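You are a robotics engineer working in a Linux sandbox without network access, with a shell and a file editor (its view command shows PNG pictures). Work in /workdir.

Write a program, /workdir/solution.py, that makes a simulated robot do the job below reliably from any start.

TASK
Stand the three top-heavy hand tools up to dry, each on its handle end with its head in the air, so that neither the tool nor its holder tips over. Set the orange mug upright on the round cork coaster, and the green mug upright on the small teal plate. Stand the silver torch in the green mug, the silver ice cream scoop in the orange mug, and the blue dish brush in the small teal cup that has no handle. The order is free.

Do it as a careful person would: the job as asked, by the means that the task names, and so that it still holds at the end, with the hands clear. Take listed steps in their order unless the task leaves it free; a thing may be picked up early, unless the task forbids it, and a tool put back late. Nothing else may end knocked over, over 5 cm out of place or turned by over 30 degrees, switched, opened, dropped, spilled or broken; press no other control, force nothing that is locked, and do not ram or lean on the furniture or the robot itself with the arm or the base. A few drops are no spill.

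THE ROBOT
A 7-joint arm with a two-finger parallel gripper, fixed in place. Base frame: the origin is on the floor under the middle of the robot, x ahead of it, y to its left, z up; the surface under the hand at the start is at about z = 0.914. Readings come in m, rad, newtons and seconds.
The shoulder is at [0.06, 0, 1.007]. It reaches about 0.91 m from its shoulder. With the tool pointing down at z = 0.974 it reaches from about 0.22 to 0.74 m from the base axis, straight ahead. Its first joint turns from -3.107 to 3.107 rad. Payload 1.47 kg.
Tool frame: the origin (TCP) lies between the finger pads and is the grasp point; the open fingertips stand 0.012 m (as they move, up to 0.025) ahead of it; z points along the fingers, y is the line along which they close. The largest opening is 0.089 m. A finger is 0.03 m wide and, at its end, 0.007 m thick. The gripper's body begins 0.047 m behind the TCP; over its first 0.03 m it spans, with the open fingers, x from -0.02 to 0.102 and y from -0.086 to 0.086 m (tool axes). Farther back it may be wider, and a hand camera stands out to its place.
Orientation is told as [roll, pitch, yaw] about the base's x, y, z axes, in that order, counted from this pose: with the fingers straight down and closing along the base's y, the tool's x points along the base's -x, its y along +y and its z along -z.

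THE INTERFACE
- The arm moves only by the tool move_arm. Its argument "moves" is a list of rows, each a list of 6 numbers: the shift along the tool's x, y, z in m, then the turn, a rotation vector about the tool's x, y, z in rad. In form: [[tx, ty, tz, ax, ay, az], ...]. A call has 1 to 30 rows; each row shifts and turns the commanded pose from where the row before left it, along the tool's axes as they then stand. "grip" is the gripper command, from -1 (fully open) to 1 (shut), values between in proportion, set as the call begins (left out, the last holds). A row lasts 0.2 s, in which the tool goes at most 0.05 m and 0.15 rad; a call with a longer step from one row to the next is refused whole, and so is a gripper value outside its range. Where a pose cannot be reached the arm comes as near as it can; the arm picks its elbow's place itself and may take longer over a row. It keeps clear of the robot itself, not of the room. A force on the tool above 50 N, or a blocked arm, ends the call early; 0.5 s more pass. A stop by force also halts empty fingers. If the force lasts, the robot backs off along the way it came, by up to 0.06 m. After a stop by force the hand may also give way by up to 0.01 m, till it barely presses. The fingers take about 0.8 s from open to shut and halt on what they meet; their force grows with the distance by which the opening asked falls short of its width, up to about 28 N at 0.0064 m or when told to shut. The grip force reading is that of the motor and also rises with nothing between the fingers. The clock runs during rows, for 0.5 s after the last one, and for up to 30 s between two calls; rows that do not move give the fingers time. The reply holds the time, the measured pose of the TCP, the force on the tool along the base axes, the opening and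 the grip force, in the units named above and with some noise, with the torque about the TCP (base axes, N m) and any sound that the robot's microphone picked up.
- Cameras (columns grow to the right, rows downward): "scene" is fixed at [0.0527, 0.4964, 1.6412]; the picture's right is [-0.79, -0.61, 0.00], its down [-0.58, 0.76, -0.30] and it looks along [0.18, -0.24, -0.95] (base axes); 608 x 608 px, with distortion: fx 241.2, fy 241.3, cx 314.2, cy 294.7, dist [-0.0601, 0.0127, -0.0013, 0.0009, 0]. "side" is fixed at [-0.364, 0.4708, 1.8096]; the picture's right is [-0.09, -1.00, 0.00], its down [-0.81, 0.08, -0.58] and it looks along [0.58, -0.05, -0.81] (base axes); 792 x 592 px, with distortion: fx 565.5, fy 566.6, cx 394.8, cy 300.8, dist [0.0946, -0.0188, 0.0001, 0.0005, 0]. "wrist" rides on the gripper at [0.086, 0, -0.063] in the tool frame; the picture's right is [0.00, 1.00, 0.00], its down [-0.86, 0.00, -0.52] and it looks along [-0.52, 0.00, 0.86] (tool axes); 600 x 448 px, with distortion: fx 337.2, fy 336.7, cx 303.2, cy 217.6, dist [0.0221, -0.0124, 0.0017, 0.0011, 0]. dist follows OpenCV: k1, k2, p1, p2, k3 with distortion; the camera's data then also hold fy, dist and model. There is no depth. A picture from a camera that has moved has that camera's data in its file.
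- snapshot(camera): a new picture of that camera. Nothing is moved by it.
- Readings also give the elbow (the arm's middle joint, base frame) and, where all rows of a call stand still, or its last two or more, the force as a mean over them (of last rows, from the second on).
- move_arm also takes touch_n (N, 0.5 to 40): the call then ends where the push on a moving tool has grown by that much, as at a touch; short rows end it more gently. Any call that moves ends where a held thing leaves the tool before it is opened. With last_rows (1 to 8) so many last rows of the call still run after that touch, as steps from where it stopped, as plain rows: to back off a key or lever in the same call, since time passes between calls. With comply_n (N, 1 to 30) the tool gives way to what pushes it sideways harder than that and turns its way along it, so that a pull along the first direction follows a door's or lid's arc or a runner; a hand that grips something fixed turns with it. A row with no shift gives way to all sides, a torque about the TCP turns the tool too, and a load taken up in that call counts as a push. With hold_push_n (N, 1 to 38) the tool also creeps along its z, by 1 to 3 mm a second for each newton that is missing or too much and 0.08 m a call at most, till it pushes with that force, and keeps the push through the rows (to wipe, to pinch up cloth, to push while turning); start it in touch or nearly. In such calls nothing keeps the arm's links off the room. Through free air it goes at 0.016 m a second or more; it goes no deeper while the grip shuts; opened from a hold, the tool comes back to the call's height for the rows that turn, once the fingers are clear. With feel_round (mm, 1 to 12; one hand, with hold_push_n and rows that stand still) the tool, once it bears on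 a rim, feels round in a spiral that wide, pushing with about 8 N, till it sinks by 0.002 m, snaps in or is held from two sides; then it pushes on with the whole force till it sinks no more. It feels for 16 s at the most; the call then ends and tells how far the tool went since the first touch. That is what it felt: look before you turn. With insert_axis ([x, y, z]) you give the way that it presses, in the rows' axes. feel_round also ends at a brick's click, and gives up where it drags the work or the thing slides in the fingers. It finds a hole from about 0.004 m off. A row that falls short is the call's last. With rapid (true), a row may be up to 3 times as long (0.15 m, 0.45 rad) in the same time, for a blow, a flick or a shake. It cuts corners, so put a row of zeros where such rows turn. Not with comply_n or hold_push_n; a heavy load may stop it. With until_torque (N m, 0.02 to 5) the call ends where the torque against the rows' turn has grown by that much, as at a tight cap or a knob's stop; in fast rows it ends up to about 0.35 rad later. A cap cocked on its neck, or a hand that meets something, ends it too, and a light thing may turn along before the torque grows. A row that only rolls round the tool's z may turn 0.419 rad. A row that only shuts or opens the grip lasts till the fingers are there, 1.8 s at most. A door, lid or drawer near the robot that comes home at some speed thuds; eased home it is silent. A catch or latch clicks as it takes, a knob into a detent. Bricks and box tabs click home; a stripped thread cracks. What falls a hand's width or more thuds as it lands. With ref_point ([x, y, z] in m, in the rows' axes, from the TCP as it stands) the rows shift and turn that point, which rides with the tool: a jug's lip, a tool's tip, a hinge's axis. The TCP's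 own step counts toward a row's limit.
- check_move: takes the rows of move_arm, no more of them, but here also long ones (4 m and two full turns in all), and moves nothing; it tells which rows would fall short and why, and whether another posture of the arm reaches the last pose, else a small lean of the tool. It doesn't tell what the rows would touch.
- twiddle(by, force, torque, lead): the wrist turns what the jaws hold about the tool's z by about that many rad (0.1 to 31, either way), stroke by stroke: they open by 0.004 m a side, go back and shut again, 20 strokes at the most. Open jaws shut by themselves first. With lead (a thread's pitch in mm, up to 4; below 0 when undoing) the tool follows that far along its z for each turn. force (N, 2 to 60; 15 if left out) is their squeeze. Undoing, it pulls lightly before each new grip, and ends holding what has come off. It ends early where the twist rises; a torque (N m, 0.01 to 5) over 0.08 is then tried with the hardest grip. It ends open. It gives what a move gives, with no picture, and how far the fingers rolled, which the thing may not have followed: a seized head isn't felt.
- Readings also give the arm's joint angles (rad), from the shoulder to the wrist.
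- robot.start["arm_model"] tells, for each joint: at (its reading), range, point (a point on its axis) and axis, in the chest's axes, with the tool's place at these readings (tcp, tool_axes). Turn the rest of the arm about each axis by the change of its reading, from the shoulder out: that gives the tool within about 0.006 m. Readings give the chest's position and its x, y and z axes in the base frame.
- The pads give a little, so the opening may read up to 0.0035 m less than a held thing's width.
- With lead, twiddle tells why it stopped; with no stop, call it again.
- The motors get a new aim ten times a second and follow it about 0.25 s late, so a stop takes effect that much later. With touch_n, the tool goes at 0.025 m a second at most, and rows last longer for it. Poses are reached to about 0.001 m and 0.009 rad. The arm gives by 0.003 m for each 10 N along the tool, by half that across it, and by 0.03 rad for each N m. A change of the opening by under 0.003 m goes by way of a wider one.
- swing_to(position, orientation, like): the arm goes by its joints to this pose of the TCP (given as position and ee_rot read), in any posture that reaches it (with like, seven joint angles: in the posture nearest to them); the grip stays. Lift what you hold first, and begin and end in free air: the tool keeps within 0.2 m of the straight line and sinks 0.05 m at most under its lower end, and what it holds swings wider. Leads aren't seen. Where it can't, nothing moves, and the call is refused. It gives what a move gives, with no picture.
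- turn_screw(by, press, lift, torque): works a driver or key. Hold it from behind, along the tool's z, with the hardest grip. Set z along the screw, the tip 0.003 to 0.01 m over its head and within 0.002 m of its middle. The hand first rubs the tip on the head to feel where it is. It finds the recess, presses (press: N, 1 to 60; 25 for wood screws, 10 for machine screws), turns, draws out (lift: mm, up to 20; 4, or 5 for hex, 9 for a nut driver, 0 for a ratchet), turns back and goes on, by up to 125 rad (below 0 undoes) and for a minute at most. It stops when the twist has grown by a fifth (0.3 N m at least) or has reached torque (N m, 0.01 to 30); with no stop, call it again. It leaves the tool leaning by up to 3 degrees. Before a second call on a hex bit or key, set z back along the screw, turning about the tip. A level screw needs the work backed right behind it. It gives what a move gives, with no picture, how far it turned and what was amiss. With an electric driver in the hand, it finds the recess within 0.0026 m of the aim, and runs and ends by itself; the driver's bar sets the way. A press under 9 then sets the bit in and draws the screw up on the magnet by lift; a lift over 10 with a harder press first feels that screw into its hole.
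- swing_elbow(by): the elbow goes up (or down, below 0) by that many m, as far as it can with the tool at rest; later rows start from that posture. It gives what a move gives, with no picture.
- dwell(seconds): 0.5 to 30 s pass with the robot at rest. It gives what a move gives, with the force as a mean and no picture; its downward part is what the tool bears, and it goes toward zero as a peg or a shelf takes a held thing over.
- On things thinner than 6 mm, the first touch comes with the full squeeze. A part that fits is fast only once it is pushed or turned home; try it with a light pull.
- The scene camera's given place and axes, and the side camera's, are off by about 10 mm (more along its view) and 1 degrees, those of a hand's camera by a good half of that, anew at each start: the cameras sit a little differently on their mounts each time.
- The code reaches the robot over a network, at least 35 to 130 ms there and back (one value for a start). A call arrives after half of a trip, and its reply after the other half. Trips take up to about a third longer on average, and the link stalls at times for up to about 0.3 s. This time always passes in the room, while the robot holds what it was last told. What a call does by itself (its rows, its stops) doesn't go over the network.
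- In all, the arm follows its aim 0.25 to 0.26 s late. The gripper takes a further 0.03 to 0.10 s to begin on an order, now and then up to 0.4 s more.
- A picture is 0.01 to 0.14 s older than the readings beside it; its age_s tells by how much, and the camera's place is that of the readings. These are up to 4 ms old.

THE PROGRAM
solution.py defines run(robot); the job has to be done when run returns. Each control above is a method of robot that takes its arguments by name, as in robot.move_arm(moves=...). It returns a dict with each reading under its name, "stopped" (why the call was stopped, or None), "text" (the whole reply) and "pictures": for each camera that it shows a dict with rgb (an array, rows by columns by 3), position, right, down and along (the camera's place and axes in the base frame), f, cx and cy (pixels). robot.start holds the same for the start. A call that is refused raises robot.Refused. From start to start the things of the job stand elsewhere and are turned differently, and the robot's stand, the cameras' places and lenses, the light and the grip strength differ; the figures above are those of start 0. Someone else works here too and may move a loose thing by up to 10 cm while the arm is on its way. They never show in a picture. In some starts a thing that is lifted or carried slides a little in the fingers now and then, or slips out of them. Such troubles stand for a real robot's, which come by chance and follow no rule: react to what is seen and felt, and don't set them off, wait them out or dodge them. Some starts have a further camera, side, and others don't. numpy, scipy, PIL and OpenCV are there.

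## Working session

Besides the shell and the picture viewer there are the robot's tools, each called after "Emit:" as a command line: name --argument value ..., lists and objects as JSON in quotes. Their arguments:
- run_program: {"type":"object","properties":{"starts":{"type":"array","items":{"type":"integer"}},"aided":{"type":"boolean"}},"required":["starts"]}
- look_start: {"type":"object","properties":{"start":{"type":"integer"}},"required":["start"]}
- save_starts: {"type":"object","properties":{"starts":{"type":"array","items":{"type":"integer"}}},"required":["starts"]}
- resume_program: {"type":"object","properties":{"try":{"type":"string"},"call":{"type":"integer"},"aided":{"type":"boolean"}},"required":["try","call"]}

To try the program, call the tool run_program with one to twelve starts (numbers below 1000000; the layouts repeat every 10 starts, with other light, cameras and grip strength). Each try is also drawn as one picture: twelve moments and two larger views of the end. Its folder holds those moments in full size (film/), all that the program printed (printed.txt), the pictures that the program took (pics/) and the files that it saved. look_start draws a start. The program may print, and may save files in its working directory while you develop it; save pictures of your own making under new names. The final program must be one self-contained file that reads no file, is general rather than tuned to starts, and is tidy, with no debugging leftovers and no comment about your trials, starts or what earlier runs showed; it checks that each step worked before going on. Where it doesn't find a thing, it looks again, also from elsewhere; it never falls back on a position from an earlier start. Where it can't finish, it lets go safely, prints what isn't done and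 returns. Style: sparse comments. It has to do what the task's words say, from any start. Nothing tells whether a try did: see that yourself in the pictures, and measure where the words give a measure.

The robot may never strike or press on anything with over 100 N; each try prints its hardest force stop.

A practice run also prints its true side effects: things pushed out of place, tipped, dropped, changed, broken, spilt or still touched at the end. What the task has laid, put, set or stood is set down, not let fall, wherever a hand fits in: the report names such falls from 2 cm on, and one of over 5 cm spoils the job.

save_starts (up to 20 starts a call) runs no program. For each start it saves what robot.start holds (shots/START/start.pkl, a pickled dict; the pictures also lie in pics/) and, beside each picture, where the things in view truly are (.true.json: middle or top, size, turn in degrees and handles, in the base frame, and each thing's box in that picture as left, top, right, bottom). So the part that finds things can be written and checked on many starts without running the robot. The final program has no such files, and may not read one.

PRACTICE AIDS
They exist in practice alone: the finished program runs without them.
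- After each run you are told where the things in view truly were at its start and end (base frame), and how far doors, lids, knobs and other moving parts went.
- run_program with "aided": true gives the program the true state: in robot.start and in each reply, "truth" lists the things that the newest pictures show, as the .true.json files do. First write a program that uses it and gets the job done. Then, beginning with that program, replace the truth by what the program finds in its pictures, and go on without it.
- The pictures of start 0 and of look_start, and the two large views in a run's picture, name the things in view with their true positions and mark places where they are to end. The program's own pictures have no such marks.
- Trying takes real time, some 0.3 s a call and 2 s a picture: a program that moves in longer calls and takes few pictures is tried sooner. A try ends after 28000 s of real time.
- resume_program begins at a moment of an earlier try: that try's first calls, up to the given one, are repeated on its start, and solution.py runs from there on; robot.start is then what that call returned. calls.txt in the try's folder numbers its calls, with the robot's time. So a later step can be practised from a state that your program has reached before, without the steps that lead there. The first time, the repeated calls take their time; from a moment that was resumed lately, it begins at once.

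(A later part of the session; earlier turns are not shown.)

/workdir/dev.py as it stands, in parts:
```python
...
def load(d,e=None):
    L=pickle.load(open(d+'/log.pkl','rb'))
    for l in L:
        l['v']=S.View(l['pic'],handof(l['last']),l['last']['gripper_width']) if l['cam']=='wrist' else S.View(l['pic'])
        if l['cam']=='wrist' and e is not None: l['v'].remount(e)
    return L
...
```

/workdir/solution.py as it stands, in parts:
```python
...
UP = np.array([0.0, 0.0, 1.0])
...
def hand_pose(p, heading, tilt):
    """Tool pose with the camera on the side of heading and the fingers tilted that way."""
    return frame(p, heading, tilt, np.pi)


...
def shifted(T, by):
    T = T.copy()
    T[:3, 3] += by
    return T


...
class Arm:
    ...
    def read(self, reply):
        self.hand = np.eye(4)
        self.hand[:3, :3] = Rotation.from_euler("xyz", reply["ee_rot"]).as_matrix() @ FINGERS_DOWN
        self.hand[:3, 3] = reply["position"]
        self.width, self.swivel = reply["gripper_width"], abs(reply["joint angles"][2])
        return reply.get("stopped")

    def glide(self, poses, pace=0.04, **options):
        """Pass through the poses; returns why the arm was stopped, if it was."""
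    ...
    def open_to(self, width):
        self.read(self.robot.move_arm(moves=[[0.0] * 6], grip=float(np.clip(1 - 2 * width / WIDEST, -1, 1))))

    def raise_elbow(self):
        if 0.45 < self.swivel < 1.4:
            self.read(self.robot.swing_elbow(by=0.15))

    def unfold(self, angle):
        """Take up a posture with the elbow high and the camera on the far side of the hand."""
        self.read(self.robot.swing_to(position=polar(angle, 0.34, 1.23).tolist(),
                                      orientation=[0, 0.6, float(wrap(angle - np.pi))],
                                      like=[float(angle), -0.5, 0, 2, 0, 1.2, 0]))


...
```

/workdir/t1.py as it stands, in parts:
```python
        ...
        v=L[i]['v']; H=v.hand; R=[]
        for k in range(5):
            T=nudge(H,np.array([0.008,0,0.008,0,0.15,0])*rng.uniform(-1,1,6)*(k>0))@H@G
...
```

```bash
cd /workdir; grep -A42 " pic 36 " runs/010_start29/log.txt | cut -c1-230 | sed 's/transfer>//; s/move_ //'; echo; grep -B14 -A8 "TROUBLE" runs/010_start23/log.txt | cut -c1-250 | sed 's/transfer>//; s/move_ //' | head -60
```

```text
122 pic 36 pick>approach
   spot ice cream scoop 0.96 [0.446 0.316 0.929] [-91.   2.   0.]
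123 285.1 cpu0.4 pick 4 {} [0.4446, 0.2831, 0.9996] w 0.0399 F [0.1, -0.1, 0.6] el 1.3006 J [0.2, -0.1, 0.3, 2.0, 0.2, 1.1, 2.1]
124 288.1 cpu0.0 pick 3 {'touch_n': 4} [0.4463, 0.2848, 0.9458] w 0.0399 F [-0.2, -0.1, 0.2] el 1.3002 J [0.2, -0.0, 0.3, 2.1, 0.2, 0.9, 2.1]
125 289.2 cpu0.0 pick 1 {'grip': 1.0} [0.4463, 0.2848, 0.946] w 0.0186 F [0.3, 0.4, 0.5] el 1.3002 J [0.2, -0.0, 0.3, 2.1, 0.2, 0.9, 2.1]
126 290.6 cpu0.0 pick 4 {} [0.4457, 0.2844, 0.9801] w 0.0186 F [-0.5, -0.8, -1.0] el 1.3032 J [0.2, -0.0, 0.3, 2.1, 0.2, 1.0, 2.1]
127 pic 37 pick
   in_hand 0.63 moved 3.9 mm 0.5 deg
128 299.0 cpu1.6 deliver>seek>travel 30 {} [0.5149, 0.0141, 1.0456] w 0.0186 F [-0.7, -0.5, -1.3] el 1.2906 J [0.1, -0.5, -0.1, 2.6, -0.1, 0.3, 0.1]
129 301.1 cpu0.0 deliver>seek>travel 8 {} [0.5873, -0.058, 1.1656] w 0.0186 F [0.7, -0.6, -0.7] el 1.2978 J [-0.1, -0.4, -0.0, 2.5, -0.1, -0.1, 0.1]
130 pic 38 deliver>seek
   in_hand 0.63 moved 2.4 mm 1.2 deg
   spot orange mug 0.87 [0.68  0.046 0.921] [66.  0.  0.]
131 305.2 cpu1.6 deliver>travel 9 {} [0.7069, 0.0616, 1.1656] w 0.0186 F [-0.4, 7.7, -2.6] el 1.299 J [0.1, 0.0, -0.0, 2.1, -0.2, -0.1, 0.1]
132 pic 39 deliver
   in_hand 0.35 moved 13.2 mm 13.9 deg
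133 307.6 cpu0.9 deliver>set_down 2 {} [0.6955, -0.1287, 1.1662] w 0.0186 F [-7.5, -26.5, -1.3] el 1.3016 J [-0.0, 0.0, -0.2, 2.1, 0.2, -0.1, -0.1] STOP stopped in row 2: the arm was blocked; the commanded pose is n
TROUBLE stopped in row 2: the arm was blocked; the commanded pose is now the measured one deliver>set_down
134 309.3 cpu0.4 recover>park>travel 27 {} [0.6678, 0.225, 1.1874] w 0.0186 F [-7.4, 23.4, 5.1] el 1.3038 J [0.2, 0.0, 0.1, 2.0, -0.3, -0.1, 0.4] STOP stopped in row 2: the arm was blocked; the commanded pose is now the meas
TROUBLE stopped in row 2: the arm was blocked; the commanded pose is now the measured one recover>park>travel
135 312.3 cpu0.7 recover>park>travel 28 {} [0.6437, 0.2586, 1.1682] w 0.0186 F [-14.1, 23.5, 3.9] el 1.3018 J [0.1, -0.0, 0.2, 2.1, -0.2, -0.1, 0.2] STOP stopped in row 1: the arm was blocked; the commanded pose is now the m
TROUBLE stopped in row 1: the arm was blocked; the commanded pose is now the measured one recover>park>travel
136 313.0 cpu0.0 recover 8 {'touch_n': 3} [0.7101, 0.0194, 1.1356] w 0.0218 F [6.2, -26.8, 6.6] el 1.2951 J [-0.1, 0.1, 0.1, 2.1, -0.1, -0.2, 0.1] STOP stopped in row 1: the arm was blocked; the commanded pose is now the mea
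NOTE touch ice c 0
137 314.3 cpu0.0 recover>let_go 1 {'grip': 0.1} [0.7071, 0.0633, 1.1415] w 0.0405 F [0.2, -0.7, -0.2] el 1.2986 J [0.0, 0.0, 0.1, 2.1, -0.1, -0.2, 0.1] !! heard: thud
138 315.9 cpu0.0 recover>let_go 5 {} [0.6379, 0.0717, 1.157] w 0.0405 F [0.8, 0.5, -0.2] el 1.3064 J [-0.0, -0.2, 0.1, 2.3, -0.1, -0.1, 0.1]
139 pic 40 recover>let_go
140 pic 41 recover
141 319.2 cpu0.2 find>seek>travel 12 {} [0.6024, 0.0135, 1.2811] w 0.0405 F [0.3, 0.5, 0.1] el 1.305 J [-0.0, -0.2, 0.0, 1.7, 0.0, 0.9, -0.0]
142 pic 42 find>seek
   spot ice cream scoop 0.85 [0.729 0.241 0.925] [-99.  -3. 180.]
143 324.8 cpu2.7 find>seek>travel 11 {} [0.6019, 0.1968, 1.1859] w 0.0405 F [0.6, -0.2, -0.7] el 1.3018 J [0.2, -0.2, 0.2, 2.0, 0.1, 0.5, -0.1]
144 pic 43 find>seek
   NOT SEEN ice cream scoop 0.44
145 328.6 cpu1.3 find>seek>travel 9 {} [0.5495, 0.3037, 1.1874] w 0.0405 F [-0.1, 0.2, 0.7] el 1.302 J [0.3, -0.2, 0.3, 2.0, 0.1, 0.5, -0.1]
146 pic 44 find>seek
   NOT SEEN ice cream scoop 0.36
147 333.0 cpu1.2 find>seek>travel 13 {} [0.6346, 0.0799, 1.1839] w 0.0405 F [1.0, 0.2, 0.1] el 1.3052 J [0.1, -0.2, 0.1, 2.0, 0.0, 0.5, -0.0]
148 pic 45 find>seek
   spot ice cream scoop 0.85 [0.728 0.242 0.925] [-99.  -3. 180.]
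149 335.0 cpu1.2 pick>approach 1 {'grip': 0.1} [0.6345, 0.0801, 1.184] w 0.0405 F [0.1, -0.1, 0.1] el 1.3045 J [0.1, -0.2, 0.1, 2.0, 0.0, 0.5, -0.0]
150 341.2 cpu0.2 pick>approach>travel 27 {} [0.7235, 0.2104, 1.0592] w 0.0405 F [-0.3, -0.1, 0.0] el 1.2063 J [0.1, 0.7, 0.1, 1.0, 0.5, 1.3, -1.4]
151 pic 46 pick>approach

69 164.7 cpu0.0 pick 3 {'touch_n': 4} [0.4692, 0.1181, 0.9447] w 0.0504 F [-0.5, 0.4, -0.5] el 1.3058 J [0.4, -0.2, -0.1, 2.4, -0.2, 0.9, -2.4]
70 165.8 cpu0.0 pick 1 {'grip': 1.0} [0.4691, 0.1181, 0.9446] w 0.0279 F [-0.2, 0.1, 0.6] el 1.3058 J [0.4, -0.2, -0.1, 2.4, -0.2, 0.9, -2.4]
71 167.2 cpu0.0 pick 4 {} [0.469, 0.1182, 0.98] w 0.0279 F [0.9, -0.9, -0.9] el 1.3032 J [0.4, -0.2, -0.1, 2.3, -0.1, 1.0, -2.4]
72 pic 21 pick
   in_hand 0.63 moved 2.3 mm 0.8 deg
73 175.3 cpu1.5 deliver>seek>travel 30 {} [0.4499, 0.2019, 1.0683] w 0.0279 F [-0.6, -0.6, -0.6] el 1.2857 J [0.3, -0.5, 0.1, 2.4, 0.1, 0.7, -0.1]
74 178.7 cpu0.0 deliver>seek>travel 14 {} [0.4357, 0.2359, 1.148] w 0.0279 F [-0.8, 0.2, 0.0] el 1.2609 J [0.5, -0.7, 0.1, 2.7, 0.2, 0.1, -0.2]
75 pic 22 deliver>seek
   in_hand 0.62 moved 1.9 mm 0.2 deg
   spot teal cup 0.79 [0.613 0.214 0.914] [0. 0. 0.]
76 184.1 cpu1.0 deliver>travel 15 {} [0.6423, 0.2311, 1.148] w 0.0279 F [-1.8, 5.3, 0.0] el 1.3003 J [0.3, -0.0, 0.1, 2.2, 0.1, -0.1, -0.1]
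77 pic 23 deliver
   in_hand 0.65 moved 0.7 mm 0.4 deg
78 185.9 cpu0.6 deliver>set_down 2 {} [0.6325, 0.2481, 1.1478] w 0.0279 F [-11.4, 23.3, -2.3] el 1.3041 J [0.2, -0.1, 0.2, 2.2, -0.0, -0.1, 0.0]
TROUBLE the arm fell short of its pose deliver>set_down
79 193.3 cpu0.6 recover>park>travel 27 {} [0.5094, 0.3217, 0.9865] w 0.0279 F [0.7, -0.2, -0.4] el 1.2561 J [0.4, 0.4, 0.2, 1.5, -0.1, 1.4, 0.1]
TROUBLE the arm fell short of its pose recover>park>travel
80 194.9 cpu0.1 recover>park>travel 5 {} [0.51, 0.3226, 0.9815] w 0.0279 F [1.0, 0.3, -0.8] el 1.256 J [0.4, 0.4, 0.2, 1.5, -0.1, 1.4, 0.1]
81 195.9 cpu0.0 recover>park>set_down 2 {} [0.509, 0.323, 0.9824] w 0.0279 F [0.3, 0.4, -0.4] el 1.2544 J [0.4, 0.4, 0.2, 1.4, -0.1, 1.4, 0.1]
82 198.2 cpu0.0 recover>park>set_down 3 {'touch_n': 2.5} [0.5074, 0.3205, 0.9476] w 0.0279 F [0.1, -0.5, -0.4] el 1.2545 J [0.4, 0.4, 0.2, 1.5, -0.1, 1.3, 0.1] STOP stopped in row 2: the force on the tool changed by as much as was asked; the co
NOTE touch dish  1
83 199.4 cpu0.0 recover>park>set_down>let_go 1 {'grip': -0.14} [0.508, 0.3212, 0.9478] w 0.0503 F [0.2, -0.1, 0.0] el 1.2538 J [0.4, 0.4, 0.2, 1.5, -0.1, 1.3, 0.1]
84 200.9 cpu0.0 recover>park>set_down>let_go 5 {} [0.5094, 0.3218, 1.0158] w 0.0503 F [-0.2, -0.7, 1.3] el 1.2557 J [0.4, 0.4, 0.2, 1.4, -0.1, 1.5, 0.1]
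85 pic 24 recover>park>set_down>let_go
86 202.4 cpu0.0 recover 4 {} [0.5098, 0.3228, 1.0748] w 0.0503 F [-0.5, -1.1, -0.4] el 1.2496 J [0.5, 0.4, 0.2, 1.1, -0.1, 1.7, 0.1]
--
95 215.5 cpu0.4 pick 4 {} [0.5104, 0.3214, 1.0] w 0.0503 F [0.1, 0.0, 0.1] el 1.2543 J [0.4, 0.4, 0.3, 1.4, -0.1, 1.5, 0.1]
96 218.5 cpu0.0 pick 3 {'touch_n': 4} [0.5112, 0.3214, 0.9449] w 0.0503 F [0.1, 0.4, 0.5] el 1.2508 J [0.4, 0.4, 0.3, 1.5, -0.1, 1.3, 0.1]
97 219.6 cpu0.0 pick 1 {'grip': 1.0} [0.5112, 0.3213, 0.945] w 0.0279 F [-0.1, 0.1, 0.5] el 1.2508 J [0.4, 0.4, 0.3, 1.5, -0.1, 1.3, 0.1]
98 221.0 cpu0.0 pick 4 {} [0.5117, 0.3208, 0.9801] w 0.0279 F [-0.8, 0.5, -0.3] el 1.2536 J [0.4, 0.4, 0.3, 1.4, -0.1, 1.5, 0.1]
99 pic 29 pick
   in_hand 0.60 moved 2.7 mm 1.4 deg
100 227.9 cpu1.1 deliver>seek>travel 26 {} [0.4354, 0.2364, 1.1507] w 0.0279 F [0.0, 0.2, -1.3] el 1.261 J [0.5, -0.7, 0.1, 2.7, 0.3, 0.0, -0.2]
101 pic 30 deliver>seek
   in_hand 0.61 moved 1.1 mm 0.4 deg
   spot teal cup 0.89 [0.612 0.213 0.914] [0. 0. 0.]
102 233.1 cpu1.1 deliver>travel 14 {} [0.6422, 0.2225, 1.1529] w 0.0279 F [0.7, -3.6, 0.0] el 1.3026 J [0.1, -0.1, 0.2, 2.2, 0.0, -0.1, -0.0]
103 pic 31 deliver
   in_hand 0.63 moved 2.9 mm 0.7 deg
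104 234.8 cpu0.7 deliver>set_down 2 {} [0.6326, 0.2422, 1.149] w 0.0279 F [-5.8, 9.1, 0.0] el 1.301 J [0.1, -0.1, 0.3, 2.2, 0.0, -0.1, -0.0]
TROUBLE the arm fell short of its pose deliver>set_down
105 242.2 cpu0.6 recover>park>travel 27 {} [0.5363, 0.3557, 0.9867] w 0.0279 F [-0.1, 0.6, -0.2] el 1.2296 J [0.4, 0.6, 0.3, 1.2, -0.1, 1.5, 0.1]
106 243.1 cpu0.0 recover>park>set_down 2 {} [0.528, 0.364, 0.9835] w 0.0279 F [-0.1, 0.0, -1.2] el 1.2299 J [0.4, 0.6, 0.3, 1.2, -0.1, 1.5, 0.1]
107 245.5 cpu0.0 recover>park>set_down 3 {'touch_n': 2.5} [0.5282, 0.3624, 0.9479] w 0.0279 F [0.2, -0.2, -1.2] el 1.2295 J [0.4, 0.6, 0.3, 1.3, -0.2, 1.4, 0.1] STOP stopped in row 2: the force on the tool changed by as much as was asked; the c
NOTE touch dish  -1
108 246.6 cpu0.0 recover>park>set_down>let_go 1 {'grip': -0.14} [0.5284, 0.3628, 0.948] w 0.0504 F [-0.9, -0.1, -0.9] el 1.2303 J [0.4, 0.6, 0.3, 1.3, -0.2, 1.4, 0.1]
109 248.2 cpu0.0 recover>park>set_down>let_go 5 {} [0.5285, 0.363, 1.0171] w 0.0504 F [0.1, -0.1, 0.4] el 1.2299 J [0.5, 0.6, 0.3, 1.1, -0.2, 1.6, 0.1]
110 pic 32 recover>park>set_down>let_go
111 249.6 cpu0.0 recover 4 {} [0.5277, 0.3618, 1.0728] w 0.0504 F [-0.1, -0.5, 0.4] el 1.2147 J [0.5, 0.6, 0.3, 0.9, -0.2, 1.8, 0.1]
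```

```bash
cd /workdir; cat > kin.py <<'E'
import pickle,numpy as np,glob,re
from scipy.spatial.transform import Rotation as R
M=pickle.load(open('shots/0/start.pkl','rb'))['arm_model']
J=M['joints'] if 'joints' in M else None
def fk(q):
    T=np.eye(4); ax=[];pt=[]
    for j,a in zip(J,q):
        w,p=np.array(j['axis'],float),np.array(j['point'],float)
        ax.append(T[:3,:3]@w); pt.append(T[:3,:3]@p+T[:3,3])
        A=np.eye(4); A[:3,:3]=R.from_rotvec(w*(a-j['at'])).as_matrix(); A[:3,3]=p-A[:3,:3]@p; T=T@A
    tcp=T[:3,:3]@M['tcp']+T[:3,3]; ax=np.array(ax); pt=np.array(pt)
    return tcp+[0,0,1.007],T[:3,:3]@np.array(M['tool_axes']).T,np.vstack([np.cross(ax,tcp-pt).T,ax.T]),pt,ax
def smin(q,L=1.0):
    Jm=fk(q)[2].copy(); Jm[3:]*=L; return np.linalg.svd(Jm)[1][-1]
if __name__=='__main__':
    print({k:(v if k!='joints' else [(j['range']) for j in v]) for k,v in M.items()})
    np.set_printoptions(precision=3,suppress=True,linewidth=200)
    f=fk(np.zeros(7)); print(f[0],f[1],f[3],f[4],sep='\n')
    rows=[]
    for d in sorted(glob.glob('runs/0[01][05679]_*')):
        for l in pickle.load(open(d+'/log.pkl','rb')):
            s=l['last']; rows.append((d[5:],l['n'],np.hypot(*s['contact_force'][:2]),smin(s['joint angles']),np.array(s['joint angles']),l['held']))
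    rows.sort(key=lambda r:r[3])
    for r in rows[:45]: print(r[0],r[1],f'F {r[2]:.1f} s {r[3]:.4f}',r[4].round(2),(r[5] or '')[:5])
    print('high force'); 
    for r in rows[45:]:
        if r[2]>2.6: print(r[0],r[1],f'F {r[2]:.1f} s {r[3]:.4f}',r[4].round(2),(r[5] or '')[:5])
    print(np.percentile([r[3] for r in rows],[5,10,25,50]),len(rows))
E
python kin.py
```

```text
{'at': [1.43344, -0.63251, -0.69115, 1.77203, -0.40387, 1.85982, -2.41798], 'range': [[-3.05433, 3.05433], [-2.02458, 2.05949], [-3.05433, 3.05433], [-0.05236, 3.15905], [-3.05433, 3.05433], [-1.65806, 3.10669], [-3.05433, 3.05433]], 'point': [[0.06, 0.0, 0.0], [0.06, 0.0, 0.0], [0.0363, -0.1716, 0.2363], [0.0739, -0.1438, 0.2602], [0.3248, 0.0373, 0.4262], [0.3248, 0.0373, 0.4262], [0.3818, 0.0876, 0.3292]], 'axis': [[0.0, 0.0, 1.0], [-0.9906, 0.137, 0.0], [-0.081, -0.5855, 0.8066], [-0.6929, 0.6148, 0.3768], [0.7182, 0.6347, 0.285], [-0.6622, 0.7493, 0.0001], [-0.0001, 0.0001, -1.0]], 'slides': [False, False, False, False, False, False, False], 'tcp': [0.3818, 0.0876, 0.1794], 'tool_axes': [[-1.0, -0.0003, 0.0001], [-0.0003, 1.0, 0.0001], [-0.0001, 0.0001, -1.0]]}Traceback (most recent call last):
  File "/workdir/kin.py", line 18, in <module>
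    f=fk(np.zeros(7)); print(f[0],f[1],f[3],f[4],sep='\n')
  File "/workdir/kin.py", line 7, in fk
    for j,a in zip(J,q):
               ~~~^^^^^
TypeError: 'NoneType' object is not iterable
```

```bash
cd /workdir; sed -i "s/^J=M.*/J=[dict(axis=a,point=p,at=q) for a,p,q in zip(M['axis'],M['point'],M['at'])]/; /print({k:(v if/d" kin.py; python kin.py
```

```text
[-0.041 -0.     1.889]
[[-1. -0.  0.]
 [ 0. -1. -0.]
 [ 0. -0.  1.]]
[[ 0.06   0.     0.   ]
 [ 0.06   0.     0.   ]
 [ 0.06  -0.     0.293]
 [ 0.112  0.     0.293]
 [ 0.035  0.     0.635]
 [ 0.035  0.     0.635]
 [-0.041 -0.     0.732]]
[[ 0.  0.  1.]
 [ 0.  1.  0.]
 [ 0.  0.  1.]
 [-0.  1.  0.]
 [ 0. -0.  1.]
 [ 0.  1.  0.]
 [ 0. -0.  1.]]
006_start3 110 F 0.6 s 0.0029 [ 1.24  0.   -0.14  2.31 -0.16 -0.15  0.13] ice c
009_start20 105 F 0.4 s 0.0037 [ 1.26  0.01 -0.09  2.25 -0.34 -0.16  0.3 ] 
007_start9 85 F 1.0 s 0.0053 [-0.63  0.02  0.15  2.28 -0.06 -0.15  0.06] dish 
007_start10 148 F 0.6 s 0.0063 [ 1.08  0.01  0.28  2.22  0.74 -0.16 -0.67] 
010_start12 83 F 0.6 s 0.0082 [-0.38 -0.01  0.06  2.24  0.52 -0.14 -0.47] 
010_start22 95 F 1.2 s 0.0091 [-0.54 -0.01  0.22  2.23  0.56 -0.14 -0.51] 
007_start10 188 F 0.7 s 0.0131 [ 1.56  0.17 -0.1   1.86 -1.62 -0.16  1.55] 
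007_start13 150 F 0.8 s 0.0135 [ 1.56  0.   -0.1   2.21  0.2  -0.11 -0.18] 
006_start5 79 F 0.2 s 0.0138 [ 0.46 -0.05 -0.03  2.37  0.09 -0.17 -0.08] dish 
010_start23 185 F 0.7 s 0.0159 [ 2.83  0.07 -1.56  2.19 -0.87 -0.24  0.84] 
010_start29 114 F 1.0 s 0.0160 [ 0.84  0.08 -0.03  2.1  -0.71 -0.15  0.66] 
006_start2 144 F 0.9 s 0.0164 [ 1.26  0.1  -0.44  2.11 -0.77 -0.21  0.74] 
009_start21 83 F 0.5 s 0.0179 [ 0.69  0.06 -0.2   2.17  0.34 -0.11 -0.3 ] 
010_start26 122 F 0.3 s 0.0180 [ 0.98 -0.05  0.1   2.35 -0.11 -0.21  0.1 ] 
010_start28 103 F 0.3 s 0.0184 [ 0.96 -0.05  0.05  2.35  0.01 -0.22  0.01] 
009_start21 172 F 2.5 s 0.0191 [ 0.94  0.04  0.24  2.04 -0.   -0.1  -0.01] ice c
006_start3 137 F 0.5 s 0.0211 [ 1.01 -0.01  0.42  2.21 -0.02 -0.07  0.02] 
007_start9 81 F 0.7 s 0.0218 [-0.16 -0.06 -0.35  2.18 -0.28 -0.11  0.24] dish 
007_start10 185 F 0.8 s 0.0226 [ 1.52  0.4  -0.04  1.66 -1.42 -0.13  1.36] torch
005_start1 100 F 1.2 s 0.0227 [-0.44  0.1   0.74  2.05 -1.29 -0.09  1.16] 
006_start3 86 F 0.2 s 0.0227 [ 0.34  0.02  0.06  2.33  0.09 -0.24 -0.08] dish 
006_start3 82 F 1.3 s 0.0233 [-0.05 -0.05  0.48  2.15  0.42 -0.1  -0.36] dish 
010_start22 145 F 0.0 s 0.0235 [ 0.62  0.08  0.27  2.11 -0.49 -0.09  0.44] 
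010_start26 116 F 1.0 s 0.0245 [ 1.13  0.1   0.02  2.    0.24 -0.15 -0.22] ice c
007_start9 113 F 0.2 s 0.0247 [-0.04  0.12  0.86  2.06 -1.02 -0.07  0.88] 
006_start4 90 F 0.8 s 0.0256 [ 0.88  0.09  0.27  2.25  0.15 -0.21 -0.15] ice c
007_start11 165 F 0.1 s 0.0258 [ 1.12  0.18  0.27  1.88 -1.47 -0.09  1.37] 
010_start23 103 F 3.7 s 0.0260 [ 0.13 -0.06  0.24  2.17  0.03 -0.08 -0.02] dish 
010_start27 119 F 1.8 s 0.0278 [ 1.12 -0.1   0.16  2.2   0.25 -0.12 -0.22] ice c
007_start7 117 F 0.8 s 0.0278 [ 0.36 -0.18 -0.03  2.47 -0.76 -0.19  0.67] dish 
010_start29 83 F 2.3 s 0.0280 [-0.44 -0.08 -0.02  2.19  0.02 -0.09 -0.01] dish 
010_start29 132 F 7.7 s 0.0281 [ 0.08  0.01 -0.01  2.06 -0.15 -0.06  0.14] ice c
006_start4 93 F 0.6 s 0.0283 [ 1.24 -0.15 -0.25  2.39 -0.73 -0.15  0.62] 
010_start25 118 F 1.0 s 0.0287 [ 0.48  0.04  0.44  2.02 -0.19 -0.04  0.16] ice c
006_start4 86 F 0.7 s 0.0290 [ 1.    0.01  0.14  2.07  0.1  -0.06 -0.09] ice c
007_start7 74 F 0.2 s 0.0293 [ 1.73  0.05 -0.16  2.14  0.12 -0.06 -0.1 ] 
007_start8 82 F 0.8 s 0.0296 [ 1.2  -0.04 -0.18  2.27  0.08 -0.05 -0.08] 
005_start1 157 F 0.3 s 0.0297 [ 1.2   0.13  0.05  2.16  0.36 -0.15 -0.34] ice c
010_start23 77 F 5.6 s 0.0298 [ 0.29 -0.05  0.11  2.15  0.14 -0.06 -0.13] dish 
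010_start29 188 F 0.4 s 0.0300 [-0.31 -0.16  0.08  2.28 -0.6  -0.22  0.55] ice c
010_start27 58 F 0.4 s 0.0300 [ 1.1   0.04  0.45  2.15 -0.13 -0.03  0.11] 
010_start29 190 F 0.9 s 0.0312 [-0.01 -0.17  0.14  2.29 -0.61 -0.23  0.57] ice c
010_start28 97 F 2.2 s 0.0315 [ 0.98  0.11  0.04  1.96  0.08 -0.1  -0.08] ice c
005_start1 160 F 0.7 s 0.0326 [ 1.22 -0.12 -0.05  2.38 -0.14 -0.12  0.12] 
007_start6 118 F 0.9 s 0.0330 [ 1.5   0.12 -0.03  2.09 -0.17 -0.1   0.16] 
high force
010_start24 121 F 3.2 s 0.0371 [ 0.7   0.09 -0.05  2.   -0.03 -0.05  0.03] dish 
006_start3 25 F 2.7 s 0.1024 [ 0.57  0.74  0.36  1.2  -0.69  0.63  0.68] green
007_start13 52 F 2.7 s 0.1450 [ 2.17 -0.78 -1.32  2.34 -0.54  0.52 -0.42] orang
[0.049 0.076 0.117 0.153] 1440
```

```bash
cd /workdir; python - <<'E'
from kin import *
import ast
rows=[]
for f in sorted(glob.glob('runs/0[01][056789]_*/log.txt')):
    prev=None
    for s in open(f):
        m=re.search(r'^(\d+) .* F (\[.*?\]) el \S+ J (\[.*?\])',s)
        if not m: continue
        F=np.array(ast.literal_eval(m[2])); q=np.array(ast.literal_eval(m[3]))
        if np.hypot(*F[:2])>3 or 'blocked' in s: print(f[5:-8],m[1],F,q,f'{smin(q):.3f}',re.search(r'\S*(travel|set_down|pick|recover|let_go|transfer)\S*',s)[0][-22:],'touch' if 'touch_n' in s else '','blocked' if 'blocked' in s else '')
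E
grep -B8 -A3 blocked runs/007_start12/log.txt | cut -c1-220 | head -30
```

```text
007_start12 93 [-3.6 -3.4  7. ] [-3.  -0.2  2.7  1.9  0.6 -0.1 -0.5] 0.041 ransfer>deliver>travel  blocked
007_start7 135 [ 3.1 -1.5  1.5] [ 1.3 -0.3  0.1  2.1 -0.6  0.9  1.2] 0.187 er>deliver>seek>travel  
009_start21 173 [-3.9  2.2 -1.6] [ 0.9  0.   0.3  2.   0.1 -0.  -0.1] 0.042 nsfer>deliver>set_down  
010_start23 76 [-1.8  5.3  0. ] [ 0.3 -0.   0.1  2.2  0.1 -0.1 -0.1] 0.017 ransfer>deliver>travel  
010_start23 78 [-11.4  23.3  -2.3] [ 0.2 -0.1  0.2  2.2 -0.  -0.1  0. ] 0.030 nsfer>deliver>set_down  
010_start23 102 [ 0.7 -3.6  0. ] [ 0.1 -0.1  0.2  2.2  0.  -0.1 -0. ] 0.030 ransfer>deliver>travel  
010_start23 104 [-5.8  9.1  0. ] [ 0.1 -0.1  0.3  2.2  0.  -0.1 -0. ] 0.030 nsfer>deliver>set_down  
010_start24 120 [ 1.6 -2.8 -0.1] [ 0.7  0.1 -0.   2.  -0.  -0.1  0. ] 0.030 ransfer>deliver>travel  
010_start29 84 [ 2.5  4.  -0.7] [-0.4 -0.1 -0.   2.2  0.  -0.1 -0.1] 0.031 nsfer>deliver>set_down  
010_start29 131 [-0.4  7.7 -2.6] [ 0.1  0.  -0.   2.1 -0.2 -0.1  0.1] 0.018 ransfer>deliver>travel  
010_start29 133 [ -7.5 -26.5  -1.3] [-0.   0.  -0.2  2.1  0.2 -0.1 -0.1] 0.017 nsfer>deliver>set_down  blocked
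010_start29 134 [-7.4 23.4  5.1] [ 0.2  0.   0.1  2.  -0.3 -0.1  0.4] 0.018 recover>park>travel  blocked
010_start29 135 [-14.1  23.5   3.9] [ 0.1 -0.   0.2  2.1 -0.2 -0.1  0.2] 0.017 recover>park>travel  blocked
010_start29 136 [  6.2 -26.8   6.6] [-0.1  0.1  0.1  2.1 -0.1 -0.2  0.1] 0.026 recover touch blocked
86 172.5 move_arm transfer>pick 1 {'grip': 1.0} [0.4131, -0.0955, 0.9458] w 0.0281 F [-1.5, -0.7, -0.2] el 1.3021 J [0.1, -0.3, -0.3, 2.4, -0.3, 1.1, -1.3]
87 pic 32 transfer>pick
88 174.0 move_arm transfer>pick 4 {} [0.4132, -0.0956, 0.985] w 0.0281 F [1.1, -0.2, -1.0] el 1.2988 J [0.1, -0.4, -0.3, 2.3, -0.3, 1.2, -1.3]
89 pic 33 transfer>pick
90 180.8 move_arm transfer>deliver>seek>travel 30 {} [0.5285, -0.098, 1.1024] w 0.0281 F [0.8, 0.0, -0.2] el 1.2921 J [-0.0, -0.5, -0.2, 2.4, 0.3, 0.5, -0.5]
91 184.0 move_arm transfer>deliver>seek>travel 13 {} [0.5738, -0.0942, 1.149] w 0.0281 F [-0.6, 0.3, -1.0] el 1.2801 J [-0.9, -0.5, 0.7, 2.5, 0.0, -0.0, 0.3]
92 pic 34 transfer>deliver>seek
   spot teal cup 0.96 0.95 [ 0.658 -0.264  0.914] 0
93 187.6 move_arm transfer>deliver>travel 10 {} [0.7011, -0.2473, 1.1608] w 0.0281 F [-3.6, -3.4, 7.0] el 1.2876 J [-3.0, -0.2, 2.7, 1.9, 0.6, -0.1, -0.5] STOP stopped in row 10: the arm was blocked; the commanded pose i
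TROUBLE stopped in row 10: the arm was blocked; the commanded pose is now the measured one transfer>deliver>travel
94 195.0 move_arm recover>travel 30 {} [0.4878, -0.1211, 1.0358] w 0.0281 F [-0.8, -1.3, -0.5] el 1.2993 J [-1.3, -0.3, 0.8, 2.1, 0.5, 1.3, -1.4]
95 198.4 move_arm recover>travel 14 {} [0.4141, -0.088, 0.9812] w 0.0281 F [0.3, 0.2, -0.8] el 1.2761 J [-1.2, -0.5, 0.9, 2.3, 0.2, 1.2, -1.8]
96 199.4 move_arm recover>set_down 2 {} [0.4154, -0.0955, 0.986] w 0.0281 F [-0.9, -0.3, 0.3] el 1.2767 J [-1.2, -0.5, 0.8, 2.3, 0.3, 1.2, -1.8]
```

```bash
cd /workdir; cat src/*.py > solution.py; cat >> solution.py <<'E'


def run(robot):
    M = robot.start["arm_model"]
    def fk(q):
        T = np.eye(4)
        for w, p, at, a in zip(M["axis"], M["point"], M["at"], q):
            A = np.eye(4); A[:3, :3] = Rotation.from_rotvec(np.array(w) * (a - at)).as_matrix(); A[:3, 3] = p - A[:3, :3] @ p; T = T @ A
        H = np.eye(4); H[:3, :3] = np.array(M["tool_axes"]).T; H[:3, 3] = M["tcp"]
        return shifted(T @ H, 1.007 * UP)
    arm = Arm(robot); arm.unfold(0.0); arm.open_to(0.02); f = open("log.txt", "w")
    for j2 in (-0.3, -0.2, -0.1, 0, 0.1, 0.2, 0.3):
        line = []
        for j6 in (0.2, 0.1, 0.0, -0.07, -0.15, -0.25, -0.35, -0.5):
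            T = fk([0, j2, 0, 1.95 - 1.3 * j2, 0, j6, 0])
            arm.glide([T], 0.03)
            worst = 0
            for k in range(4):
                r = robot.move_arm(moves=[[0, 0.004, 0, 0, 0, 0], [0, -0.004, 0, 0, 0, 0]] if k == 0 else [[0] * 6]); arm.read(r)
                worst = max(worst, abs(r["contact_force"][1]) if k else 0)
                print(j2, j6, r["clock"], r["position"], r["contact_force"], np.round(r["joint angles"], 2), r["stopped"], file=f, flush=True)
                if worst > 6: break
            line.append(f"{worst:.1f}")
            if worst > 6 or arm.swivel > 0.3: arm.unfold(0.0)
        print(j2, *line)
E
```

```text
(no output)
```

Emit:
run_program --starts '[29]' --aided true

```text
start 29: the program ran to its end; ended at 265 s after 282 calls; force stops 0; side effects: none; picture: runs/011_start29/film.png
truly, at the start (base frame, m): mug middle [0.557, 0.101, 0.962], turned 74.0 degrees; cork coaster middle [0.684, 0.048, 0.917], turned 106.0 degrees; mug middle [0.85, -0.046, 0.962], turned -6.0 degrees; side plate middle [0.474, 0.548, 0.926], turned -82.0 degrees; torch middle [0.4, 0.236, 0.936], turned -90.0 degrees; mug top [0.831, -0.044, 0.92], turned -6.0 degrees; dish brush middle [0.411, -0.078, 0.928], turned -169.0 degrees; brush cup top [0.586, -0.264, 0.918], turned -134.0 degrees; ice cream scoop middle [0.445, 0.312, 0.927], turned -90.0 degrees
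truly, at the end (base frame, m): mug middle [0.557, 0.101, 0.962], turned 74.0 degrees; cork coaster middle [0.684, 0.048, 0.917], turned 106.0 degrees; mug middle [0.85, -0.046, 0.962], turned -6.0 degrees; side plate middle [0.474, 0.548, 0.926], turned -82.0 degrees; torch middle [0.4, 0.236, 0.936], turned -90.0 degrees; mug top [0.831, -0.044, 0.92], turned -6.0 degrees; dish brush middle [0.411, -0.078, 0.928], turned -169.0 degrees; brush cup top [0.586, -0.264, 0.918], turned -134.0 degrees; ice cream scoop middle [0.445, 0.312, 0.927], turned -90.0 degrees; stacking cup middle [0.883, 0.175, 1.202], turned -142.0 degrees; stacking cup middle [0.883, 0.175, 1.14], turned -139.0 degrees; stacking cup middle [0.883, 0.175, 1.079], turned -142.0 degrees; stacking cup middle [0.882, 0.176, 1.018], turned -146.0 degrees; hand soap pump middle [0.898, -0.301, 1.092], slid to -0.0 (shut 0.0, open 0.013); milk frother on button middle [0.919, 0.35, 1.135], slid to -0.0 (shut 0.0, open 0.002)
truly, parts that move: hand soap pump slides from 0 (shut) to 13 (open) mm: -0 at the start, -0 to -0 on the way, -0 at the end; milk frother on button slides from 0 (shut) to 2 (open) mm: -0 at the start, -0 to -0 on the way, -0 at the end
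-0.3 0.5 0.4 0.3 0.6 1.4 0.8 0.5 1.0
-0.2 0.4 0.8 0.3 0.4 0.1 0.7 0.5 0.6
-0.1 0.7 0.5 1.0 1.0 0.4 0.6 0.8 0.7
0 0.8 0.7 0.5 1.1 0.5 0.8 0.6 1.2
0.1 0.9 0.6 0.7 0.3 0.4 0.2 0.5 1.0
0.2 0.8 0.8 0.6 0.6 0.5 0.8 1.0 0.5
0.3 0.4 0.8 0.4 0.4 0.6 0.3 0.7 0.6
```

```bash
cd /workdir; grep -E "^(0|-0.1) (0.0|-0.07|-0.15) " runs/011_start29/log.txt | cut -c1-150; python - <<'E'
from kin import *
for d,ns in (('010_start29',(130,132,83)),('010_start23',(75,77,101,103)),('010_start24',(119,121)),('009_start21',(170,172))):
    for l in pickle.load(open(f'runs/{d}/log.pkl','rb')):
        if l['n'] in ns: s=l['last']; print(d,l['n'],s['position'],s['ee_rot'],s['contact_force'],s['ft_torque'],s['joint angles'])
E
```

```text
-0.1 0.0 89.9 [0.6852, -0.0012, 1.2103] [-0.9, -0.5, -1.1] [-0.03 -0.1   0.04  2.08  0.07  0.   -0.06] None
-0.1 0.0 90.7 [0.6852, -0.0009, 1.2093] [-1.4, -0.8, -1.3] [-0.03 -0.1   0.04  2.08  0.06 -0.   -0.06] None
-0.1 0.0 91.5 [0.6853, -0.0009, 1.2094] [0.1, 0.3, 0.3] [-0.03 -0.1   0.04  2.08  0.06 -0.   -0.06] None
-0.1 0.0 92.2 [0.6852, -0.0009, 1.2094] [0.4, -1.0, -0.1] [-0.03 -0.1   0.04  2.08  0.06 -0.   -0.06] None
-0.1 -0.07 94.2 [0.6858, 0.0013, 1.2293] [0.0, 0.9, -0.5] [-0.09 -0.1   0.09  2.08 -0.02 -0.07  0.02] None
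-0.1 -0.07 95.0 [0.6858, 0.0005, 1.2293] [-0.4, -0.1, -1.2] [-0.09 -0.1   0.08  2.08 -0.02 -0.07  0.02] None
-0.1 -0.07 95.7 [0.6858, 0.0005, 1.2293] [0.3, -0.1, -0.5] [-0.09 -0.1   0.08  2.08 -0.02 -0.07  0.02] None
-0.1 -0.07 96.5 [0.6858, 0.0005, 1.2293] [-0.6, -1.0, -0.1] [-0.09 -0.1   0.08  2.08 -0.02 -0.07  0.02] None
-0.1 -0.15 98.6 [0.6867, 0.0001, 1.2472] [0.4, 0.1, 0.3] [-0.01 -0.1   0.01  2.08  0.04 -0.16 -0.03] None
-0.1 -0.15 99.4 [0.6868, -0.0006, 1.2473] [0.1, -0.4, -0.3] [-0.01 -0.1   0.01  2.08  0.04 -0.16 -0.03] None
-0.1 -0.15 100.3 [0.6868, -0.0006, 1.2473] [-1.2, 0.3, -0.2] [-0.01 -0.1   0.01  2.08  0.04 -0.16 -0.03] None
-0.1 -0.15 101.1 [0.6868, -0.0006, 1.2473] [-0.2, -0.1, -0.1] [-0.01 -0.1   0.01  2.08  0.04 -0.16 -0.03] None
0 0.0 126.6 [0.7166, -0.0008, 1.2235] [0.3, -0.4, 0.7] [-0.09  0.    0.09  1.95 -0.01  0.01  0.01] None
0 0.0 127.4 [0.7166, -0.0005, 1.2235] [-0.4, 0.5, 0.4] [-0.09  0.    0.09  1.95 -0.01  0.01  0.01] None
0 0.0 128.2 [0.7166, -0.0006, 1.2235] [-0.1, -0.2, -0.5] [-0.09  0.    0.09  1.95 -0.01  0.01  0.01] None
0 0.0 128.9 [0.7166, -0.0005, 1.2235] [-0.6, 0.1, 0.4] [-0.09  0.    0.09  1.95 -0.01  0.01  0.01] None
0 -0.07 130.9 [0.7179, -0.0014, 1.2425] [0.4, 0.1, 0.3] [-0.09  0.    0.09  1.95  0.01 -0.07 -0.01] None
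0 -0.07 131.7 [0.7179, -0.0009, 1.2426] [0.4, 1.1, -0.2] [-0.09  0.    0.09  1.95  0.02 -0.07 -0.01] None
0 -0.07 132.5 [0.7179, -0.0009, 1.2426] [0.3, -0.2, 0.0] [-0.09  0.    0.09  1.95  0.02 -0.07 -0.01] None
0 -0.07 133.2 [0.7179, -0.0009, 1.2426] [-0.6, 0.6, 0.7] [-0.09  0.    0.09  1.95  0.02 -0.07 -0.01] None
0 -0.15 135.2 [0.7166, 0.0009, 1.2628] [-0.5, 0.6, -0.3] [-0.07  0.    0.1   1.95  0.15 -0.16 -0.14] None
0 -0.15 136.0 [0.7166, 0.0008, 1.2629] [-0.6, -0.4, 0.6] [-0.07  0.    0.1   1.95  0.15 -0.16 -0.14] None
0 -0.15 136.7 [0.7165, 0.0008, 1.2629] [0.0, -0.2, -0.2] [-0.07  0.    0.1   1.95  0.15 -0.16 -0.14] None
0 -0.15 137.5 [0.7166, 0.0008, 1.2629] [0.3, -0.5, -0.1] [-0.07  0.    0.1   1.95  0.15 -0.16 -0.14] None
010_start29 83 [0.6126, -0.2783, 1.1517] [-0.012, 1.115, 2.663] [-0.6, -2.2, 0.0] [0.13, -0.04, 0.19] [-0.443, -0.075, -0.019, 2.19, 0.017, -0.089, -0.012]
010_start29 130 [0.5873, -0.058, 1.1656] [0.002, 1.134, 3.031] [0.7, -0.6, -0.7] [-0.04, -0.01, 0.06] [-0.091, -0.389, -0.042, 2.459, -0.15, -0.063, 0.126]
010_start29 132 [0.7069, 0.0616, 1.1656] [0.009, 1.129, -3.051] [-0.4, 7.7, -2.6] [-0.26, -0.14, -0.51] [0.082, 0.014, -0.01, 2.058, -0.152, -0.061, 0.143]
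010_start23 75 [0.4357, 0.2359, 1.148] [0.011, 1.1, -2.571] [-0.8, 0.2, 0.0] [-0.01, 0.02, 0.0] [0.504, -0.726, 0.093, 2.71, 0.248, 0.058, -0.192]
010_start23 77 [0.6423, 0.2311, 1.148] [-0.005, 1.096, -2.765] [-1.8, 5.3, 0.0] [-0.19, -0.02, -0.4] [0.29, -0.047, 0.106, 2.155, 0.145, -0.063, -0.131]
010_start23 101 [0.4354, 0.2364, 1.1507] [0.002, 1.121, -2.583] [0.0, 0.2, -1.3] [0.02, 0.01, -0.01] [0.504, -0.726, 0.103, 2.717, 0.269, 0.028, -0.197]
010_start23 103 [0.6422, 0.2225, 1.1529] [0.01, 1.115, -2.772] [0.7, -3.6, 0.0] [0.13, 0.08, 0.27] [0.126, -0.061, 0.243, 2.169, 0.031, -0.084, -0.019]
010_start24 119 [0.5458, 0.2571, 1.1486] [0.01, 1.112, -2.644] [-0.5, 0.1, -0.4] [-0.03, -0.01, -0.03] [0.517, -0.305, -0.059, 2.421, -0.183, -0.087, 0.15]
010_start24 121 [0.5922, 0.4071, 1.1507] [-0.003, 1.11, -2.498] [1.6, -2.8, -0.1] [0.11, 0.09, 0.26] [0.698, 0.091, -0.049, 1.995, -0.026, -0.054, 0.031]
009_start21 170 [0.1731, 0.5234, 1.1645] [0.007, 1.108, -1.773] [-0.8, 0.5, -1.3] [0.01, -0.01, 0.04] [1.204, -0.374, 0.213, 2.41, 0.48, -0.009, -0.394]
009_start21 172 [0.3177, 0.6057, 1.1675] [-0.005, 1.161, -1.97] [2.3, -0.9, -0.6] [-0.05, 0.13, 0.23] [0.935, 0.045, 0.236, 2.04, -0.002, -0.105, -0.009]
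```

```bash
cd /workdir; python - <<'E'
s=open('solution.py').read()
s=s.replace("arm = Arm(robot); arm.unfold(0.0); arm.open_to(0.02);","arm = Arm(robot); arm.glide([shifted(arm.hand, 0.2 * UP), hand_pose([0.45, 0, 1.25], 0, 0.6)], 0.03);")
s=s.replace("1.95 - 1.3 * j2","2.05 - 1.3 * j2").replace("if worst > 6 or arm.swivel > 0.3: arm.unfold(0.0)","if worst > 6: arm.glide([hand_pose([0.55, 0, 1.28], 0, 0.7)], 0.045); arm.raise_elbow()")
s=s.replace("print(j2, *line)","print(j2, *line, arm.width)").replace("for k in range(4):","for k in range(5):")
open('solution.py','w').write(s)
E
sed -n 124,128p runs/010_start29/calls.txt | cut -c1-150
```

```text
124 288.1 s move_arm
125 289.2 s move_arm
126 290.6 s move_arm
127 290.7 s snapshot
128 299.0 s move_arm
```

Emit:
resume_program --try "010_start29" --call 126 --aided true

```text
start 29: the program ran to its end; ended at 603 s after 337 calls; force stops 0; side effects: none; picture: runs/012_start29/film.png
truly, at the start (base frame, m): mug middle [0.557, 0.101, 0.962], turned 74.0 degrees; cork coaster middle [0.684, 0.048, 0.917], turned 106.0 degrees; mug middle [0.85, -0.046, 0.962], turned -6.0 degrees; side plate middle [0.474, 0.548, 0.926], turned -82.0 degrees; torch middle [0.4, 0.236, 0.936], turned -90.0 degrees; mug top [0.831, -0.044, 0.92], turned -6.0 degrees; dish brush middle [0.411, -0.078, 0.928], turned -169.0 degrees; brush cup top [0.586, -0.264, 0.918], turned -134.0 degrees; ice cream scoop middle [0.445, 0.312, 0.927], turned -90.0 degrees
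truly, at the end (base frame, m): mug middle [0.689, 0.066, 0.968], turned 66.0 degrees; cork coaster middle [0.684, 0.049, 0.917], turned 106.0 degrees; mug middle [0.485, 0.567, 0.967], turned 67.0 degrees; side plate middle [0.474, 0.548, 0.926], turned -82.0 degrees; torch middle [0.487, 0.562, 1.009], turned 50.0 degrees; mug top [0.478, 0.55, 0.925], turned 67.0 degrees; dish brush middle [0.604, -0.278, 0.996], turned -30.0 degrees; brush cup top [0.585, -0.267, 0.918], turned -136.0 degrees; ice cream scoop middle [0.837, -0.029, 0.926], turned -12.0 degrees; mug top [0.681, 0.049, 0.927], turned 66.0 degrees; stacking cup middle [0.883, 0.175, 1.202], turned -142.0 degrees; stacking cup middle [0.883, 0.175, 1.14], turned -139.0 degrees; stacking cup middle [0.883, 0.175, 1.079], turned -142.0 degrees; stacking cup middle [0.882, 0.176, 1.018], turned -146.0 degrees; hand soap pump middle [0.898, -0.301, 1.092], slid to -0.0 (shut 0.0, open 0.013); cup rack middle [0.895, 0.185, 1.078], turned -140.0 degrees
truly, parts that move: cup size dial turns from 0 (shut) to 120 (open) degrees: 0 at the start, 0 to 0 on the way, 0 at the end; milk frother on button slides from 0 (shut) to 2 (open) mm: -0 at the start, -0 to -0 on the way, -0 at the end; hand soap pump slides from 0 (shut) to 13 (open) mm: -0 at the start, -0 to -0 on the way, -0 at the end; clean or dirty sign turns from 0 (shut) to 180 (open) degrees: 0 at the start, 0 to 0 on the way, 0 at the end; pod drawer slides from 0 (shut) to 220 (open) mm: 0 at the start, 0 to 0 on the way, 0 at the end; left tip-out tray turns from 0 (shut) to 40 (open) degrees: -0 at the start, -0 to -0 on the way, -0 at the end; coffee maker lid turns from 0 (shut) to 62 (open) degrees: -0 at the start, -0 to -0 on the way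, -0 at the end
-0.3 0.9 0.3 0.6 1.0 0.3 0.9 0.9 0.5 0.0179
-0.2 0.7 0.6 0.7 0.5 0.5 0.4 0.9 0.3 0.0179
-0.1 0.4 0.6 0.8 0.6 2.6 0.8 0.4 0.6 0.0171
0 1.7 0.3 0.6 0.3 1.1 0.3 1.4 0.7 0.0171
0.1 0.9 0.7 1.0 0.4 1.2 0.7 1.0 0.9 0.0001
0.2 0.6 1.1 0.8 0.9 0.8 0.4 1.0 0.2 0.0001
0.3 0.5 1.0 0.8 0.4 0.5 0.5 0.7 0.9 0.0001
```

```bash
cd /workdir; grep -E "^(0|-0.1) (0.0|-0.07|-0.15) " runs/012_start29/log.txt | cut -c1-150
```

```text
-0.1 0.0 393.4 [0.6722, 0.0015, 1.1506] [-0.6, 0.2, -1.9] [ 0.42 -0.11 -0.45  2.17 -0.34 -0.01  0.28] None
-0.1 0.0 394.1 [0.6724, 0.001, 1.1509] [0.6, -0.1, -1.9] [ 0.42 -0.11 -0.45  2.17 -0.33 -0.01  0.28] None
-0.1 0.0 394.9 [0.6724, 0.001, 1.1509] [-0.3, 0.0, -1.5] [ 0.42 -0.11 -0.45  2.17 -0.33 -0.01  0.28] None
-0.1 0.0 395.7 [0.6724, 0.001, 1.1509] [0.0, -0.8, -1.7] [ 0.42 -0.11 -0.45  2.17 -0.33 -0.01  0.28] None
-0.1 0.0 396.5 [0.6724, 0.001, 1.1509] [-0.7, 0.4, -0.4] [ 0.42 -0.11 -0.45  2.17 -0.33 -0.01  0.28] None
-0.1 -0.07 398.7 [0.6763, -0.0, 1.1695] [-0.2, 0.1, -1.0] [ 0.41 -0.11 -0.45  2.16 -0.35 -0.05  0.28] None
-0.1 -0.07 399.5 [0.6763, -0.0001, 1.1686] [0.7, 0.3, -0.6] [ 0.41 -0.1  -0.45  2.16 -0.35 -0.05  0.29] None
-0.1 -0.07 400.3 [0.6763, -0.0, 1.1684] [-0.6, -0.1, -0.5] [ 0.41 -0.1  -0.45  2.16 -0.35 -0.05  0.29] None
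-0.1 -0.07 401.0 [0.6763, -0.0, 1.1685] [0.3, 0.6, -0.6] [ 0.41 -0.1  -0.45  2.16 -0.35 -0.05  0.29] None
-0.1 -0.07 401.8 [0.6763, -0.0, 1.1685] [-0.1, -0.1, -0.3] [ 0.41 -0.1  -0.45  2.16 -0.35 -0.05  0.29] None
-0.1 -0.15 404.1 [0.6777, -0.0027, 1.1899] [0.3, -1.0, 0.2] [ 0.13 -0.09 -0.22  2.14 -0.58 -0.14  0.52] None
-0.1 -0.15 404.9 [0.6775, 0.0033, 1.1876] [-0.3, 2.6, -1.8] [ 0.12 -0.09 -0.21  2.14 -0.58 -0.14  0.52] None
-0.1 -0.15 406.4 [0.6776, -0.0008, 1.1895] [0.4, 0.2, -0.8] [ 0.12 -0.09 -0.22  2.14 -0.58 -0.14  0.52] None
-0.1 -0.15 407.6 [0.6764, 0.0016, 1.1883] [0.0, 2.3, -2.3] [ 0.09 -0.1  -0.18  2.14 -0.6  -0.14  0.55] None
-0.1 -0.15 408.3 [0.6763, -0.0033, 1.1901] [0.2, -2.3, 0.1] [ 0.09 -0.1  -0.19  2.14 -0.6  -0.14  0.54] None
0 0.0 438.7 [0.7062, -0.0001, 1.1637] [0.1, 0.3, -0.4] [ 0.61  0.   -0.61  2.05 -0.02 -0.    0.02] None
0 0.0 439.4 [0.7061, 0.0007, 1.1639] [-0.2, 0.2, -0.9] [ 0.61  0.   -0.61  2.05 -0.02 -0.    0.02] None
0 0.0 440.2 [0.7061, 0.0007, 1.1639] [0.3, -0.2, -1.1] [ 0.61  0.   -0.61  2.05 -0.02 -0.    0.02] None
0 0.0 441.0 [0.7061, 0.0007, 1.1639] [0.0, -0.6, -1.0] [ 0.61  0.   -0.61  2.05 -0.02 -0.    0.02] None
0 0.0 441.8 [0.7061, 0.0007, 1.1639] [-0.1, -0.5, -0.8] [ 0.61  0.   -0.61  2.05 -0.02 -0.    0.02] None
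0 -0.07 443.7 [0.7092, -0.0014, 1.1816] [0.1, -0.6, -1.1] [ 0.61  0.   -0.6   2.05  0.06 -0.08 -0.06] None
0 -0.07 444.5 [0.7092, -0.0011, 1.1815] [-0.4, 0.1, -1.0] [ 0.61  0.   -0.6   2.05  0.06 -0.08 -0.06] None
0 -0.07 445.3 [0.7092, -0.0011, 1.1816] [0.0, -0.3, -1.6] [ 0.61  0.   -0.6   2.05  0.06 -0.08 -0.06] None
0 -0.07 446.1 [0.7092, -0.0011, 1.1816] [-0.4, 0.0, -1.8] [ 0.61  0.   -0.6   2.05  0.06 -0.08 -0.06] None
0 -0.07 446.8 [0.7092, -0.0011, 1.1816] [-0.1, -0.2, -1.0] [ 0.61  0.   -0.6   2.05  0.06 -0.08 -0.06] None
0 -0.15 448.8 [0.7091, -0.0, 1.2034] [-0.2, 0.4, -1.4] [ 0.61 -0.   -0.6   2.05  0.05 -0.14 -0.05] None
0 -0.15 449.6 [0.7088, 0.0001, 1.2037] [0.9, -0.7, -1.0] [ 0.61 -0.01 -0.6   2.05  0.05 -0.14 -0.05] None
0 -0.15 450.3 [0.7089, 0.0001, 1.2036] [0.1, 1.1, -1.4] [ 0.61 -0.01 -0.6   2.05  0.05 -0.14 -0.05] None
0 -0.15 451.1 [0.7089, 0.0001, 1.2036] [0.5, -0.4, -1.3] [ 0.61 -0.01 -0.6   2.05  0.05 -0.14 -0.05] None
0 -0.15 451.9 [0.7089, -0.0, 1.2037] [-0.3, 0.0, -0.6] [ 0.61 -0.01 -0.6   2.05  0.05 -0.14 -0.05] None
```

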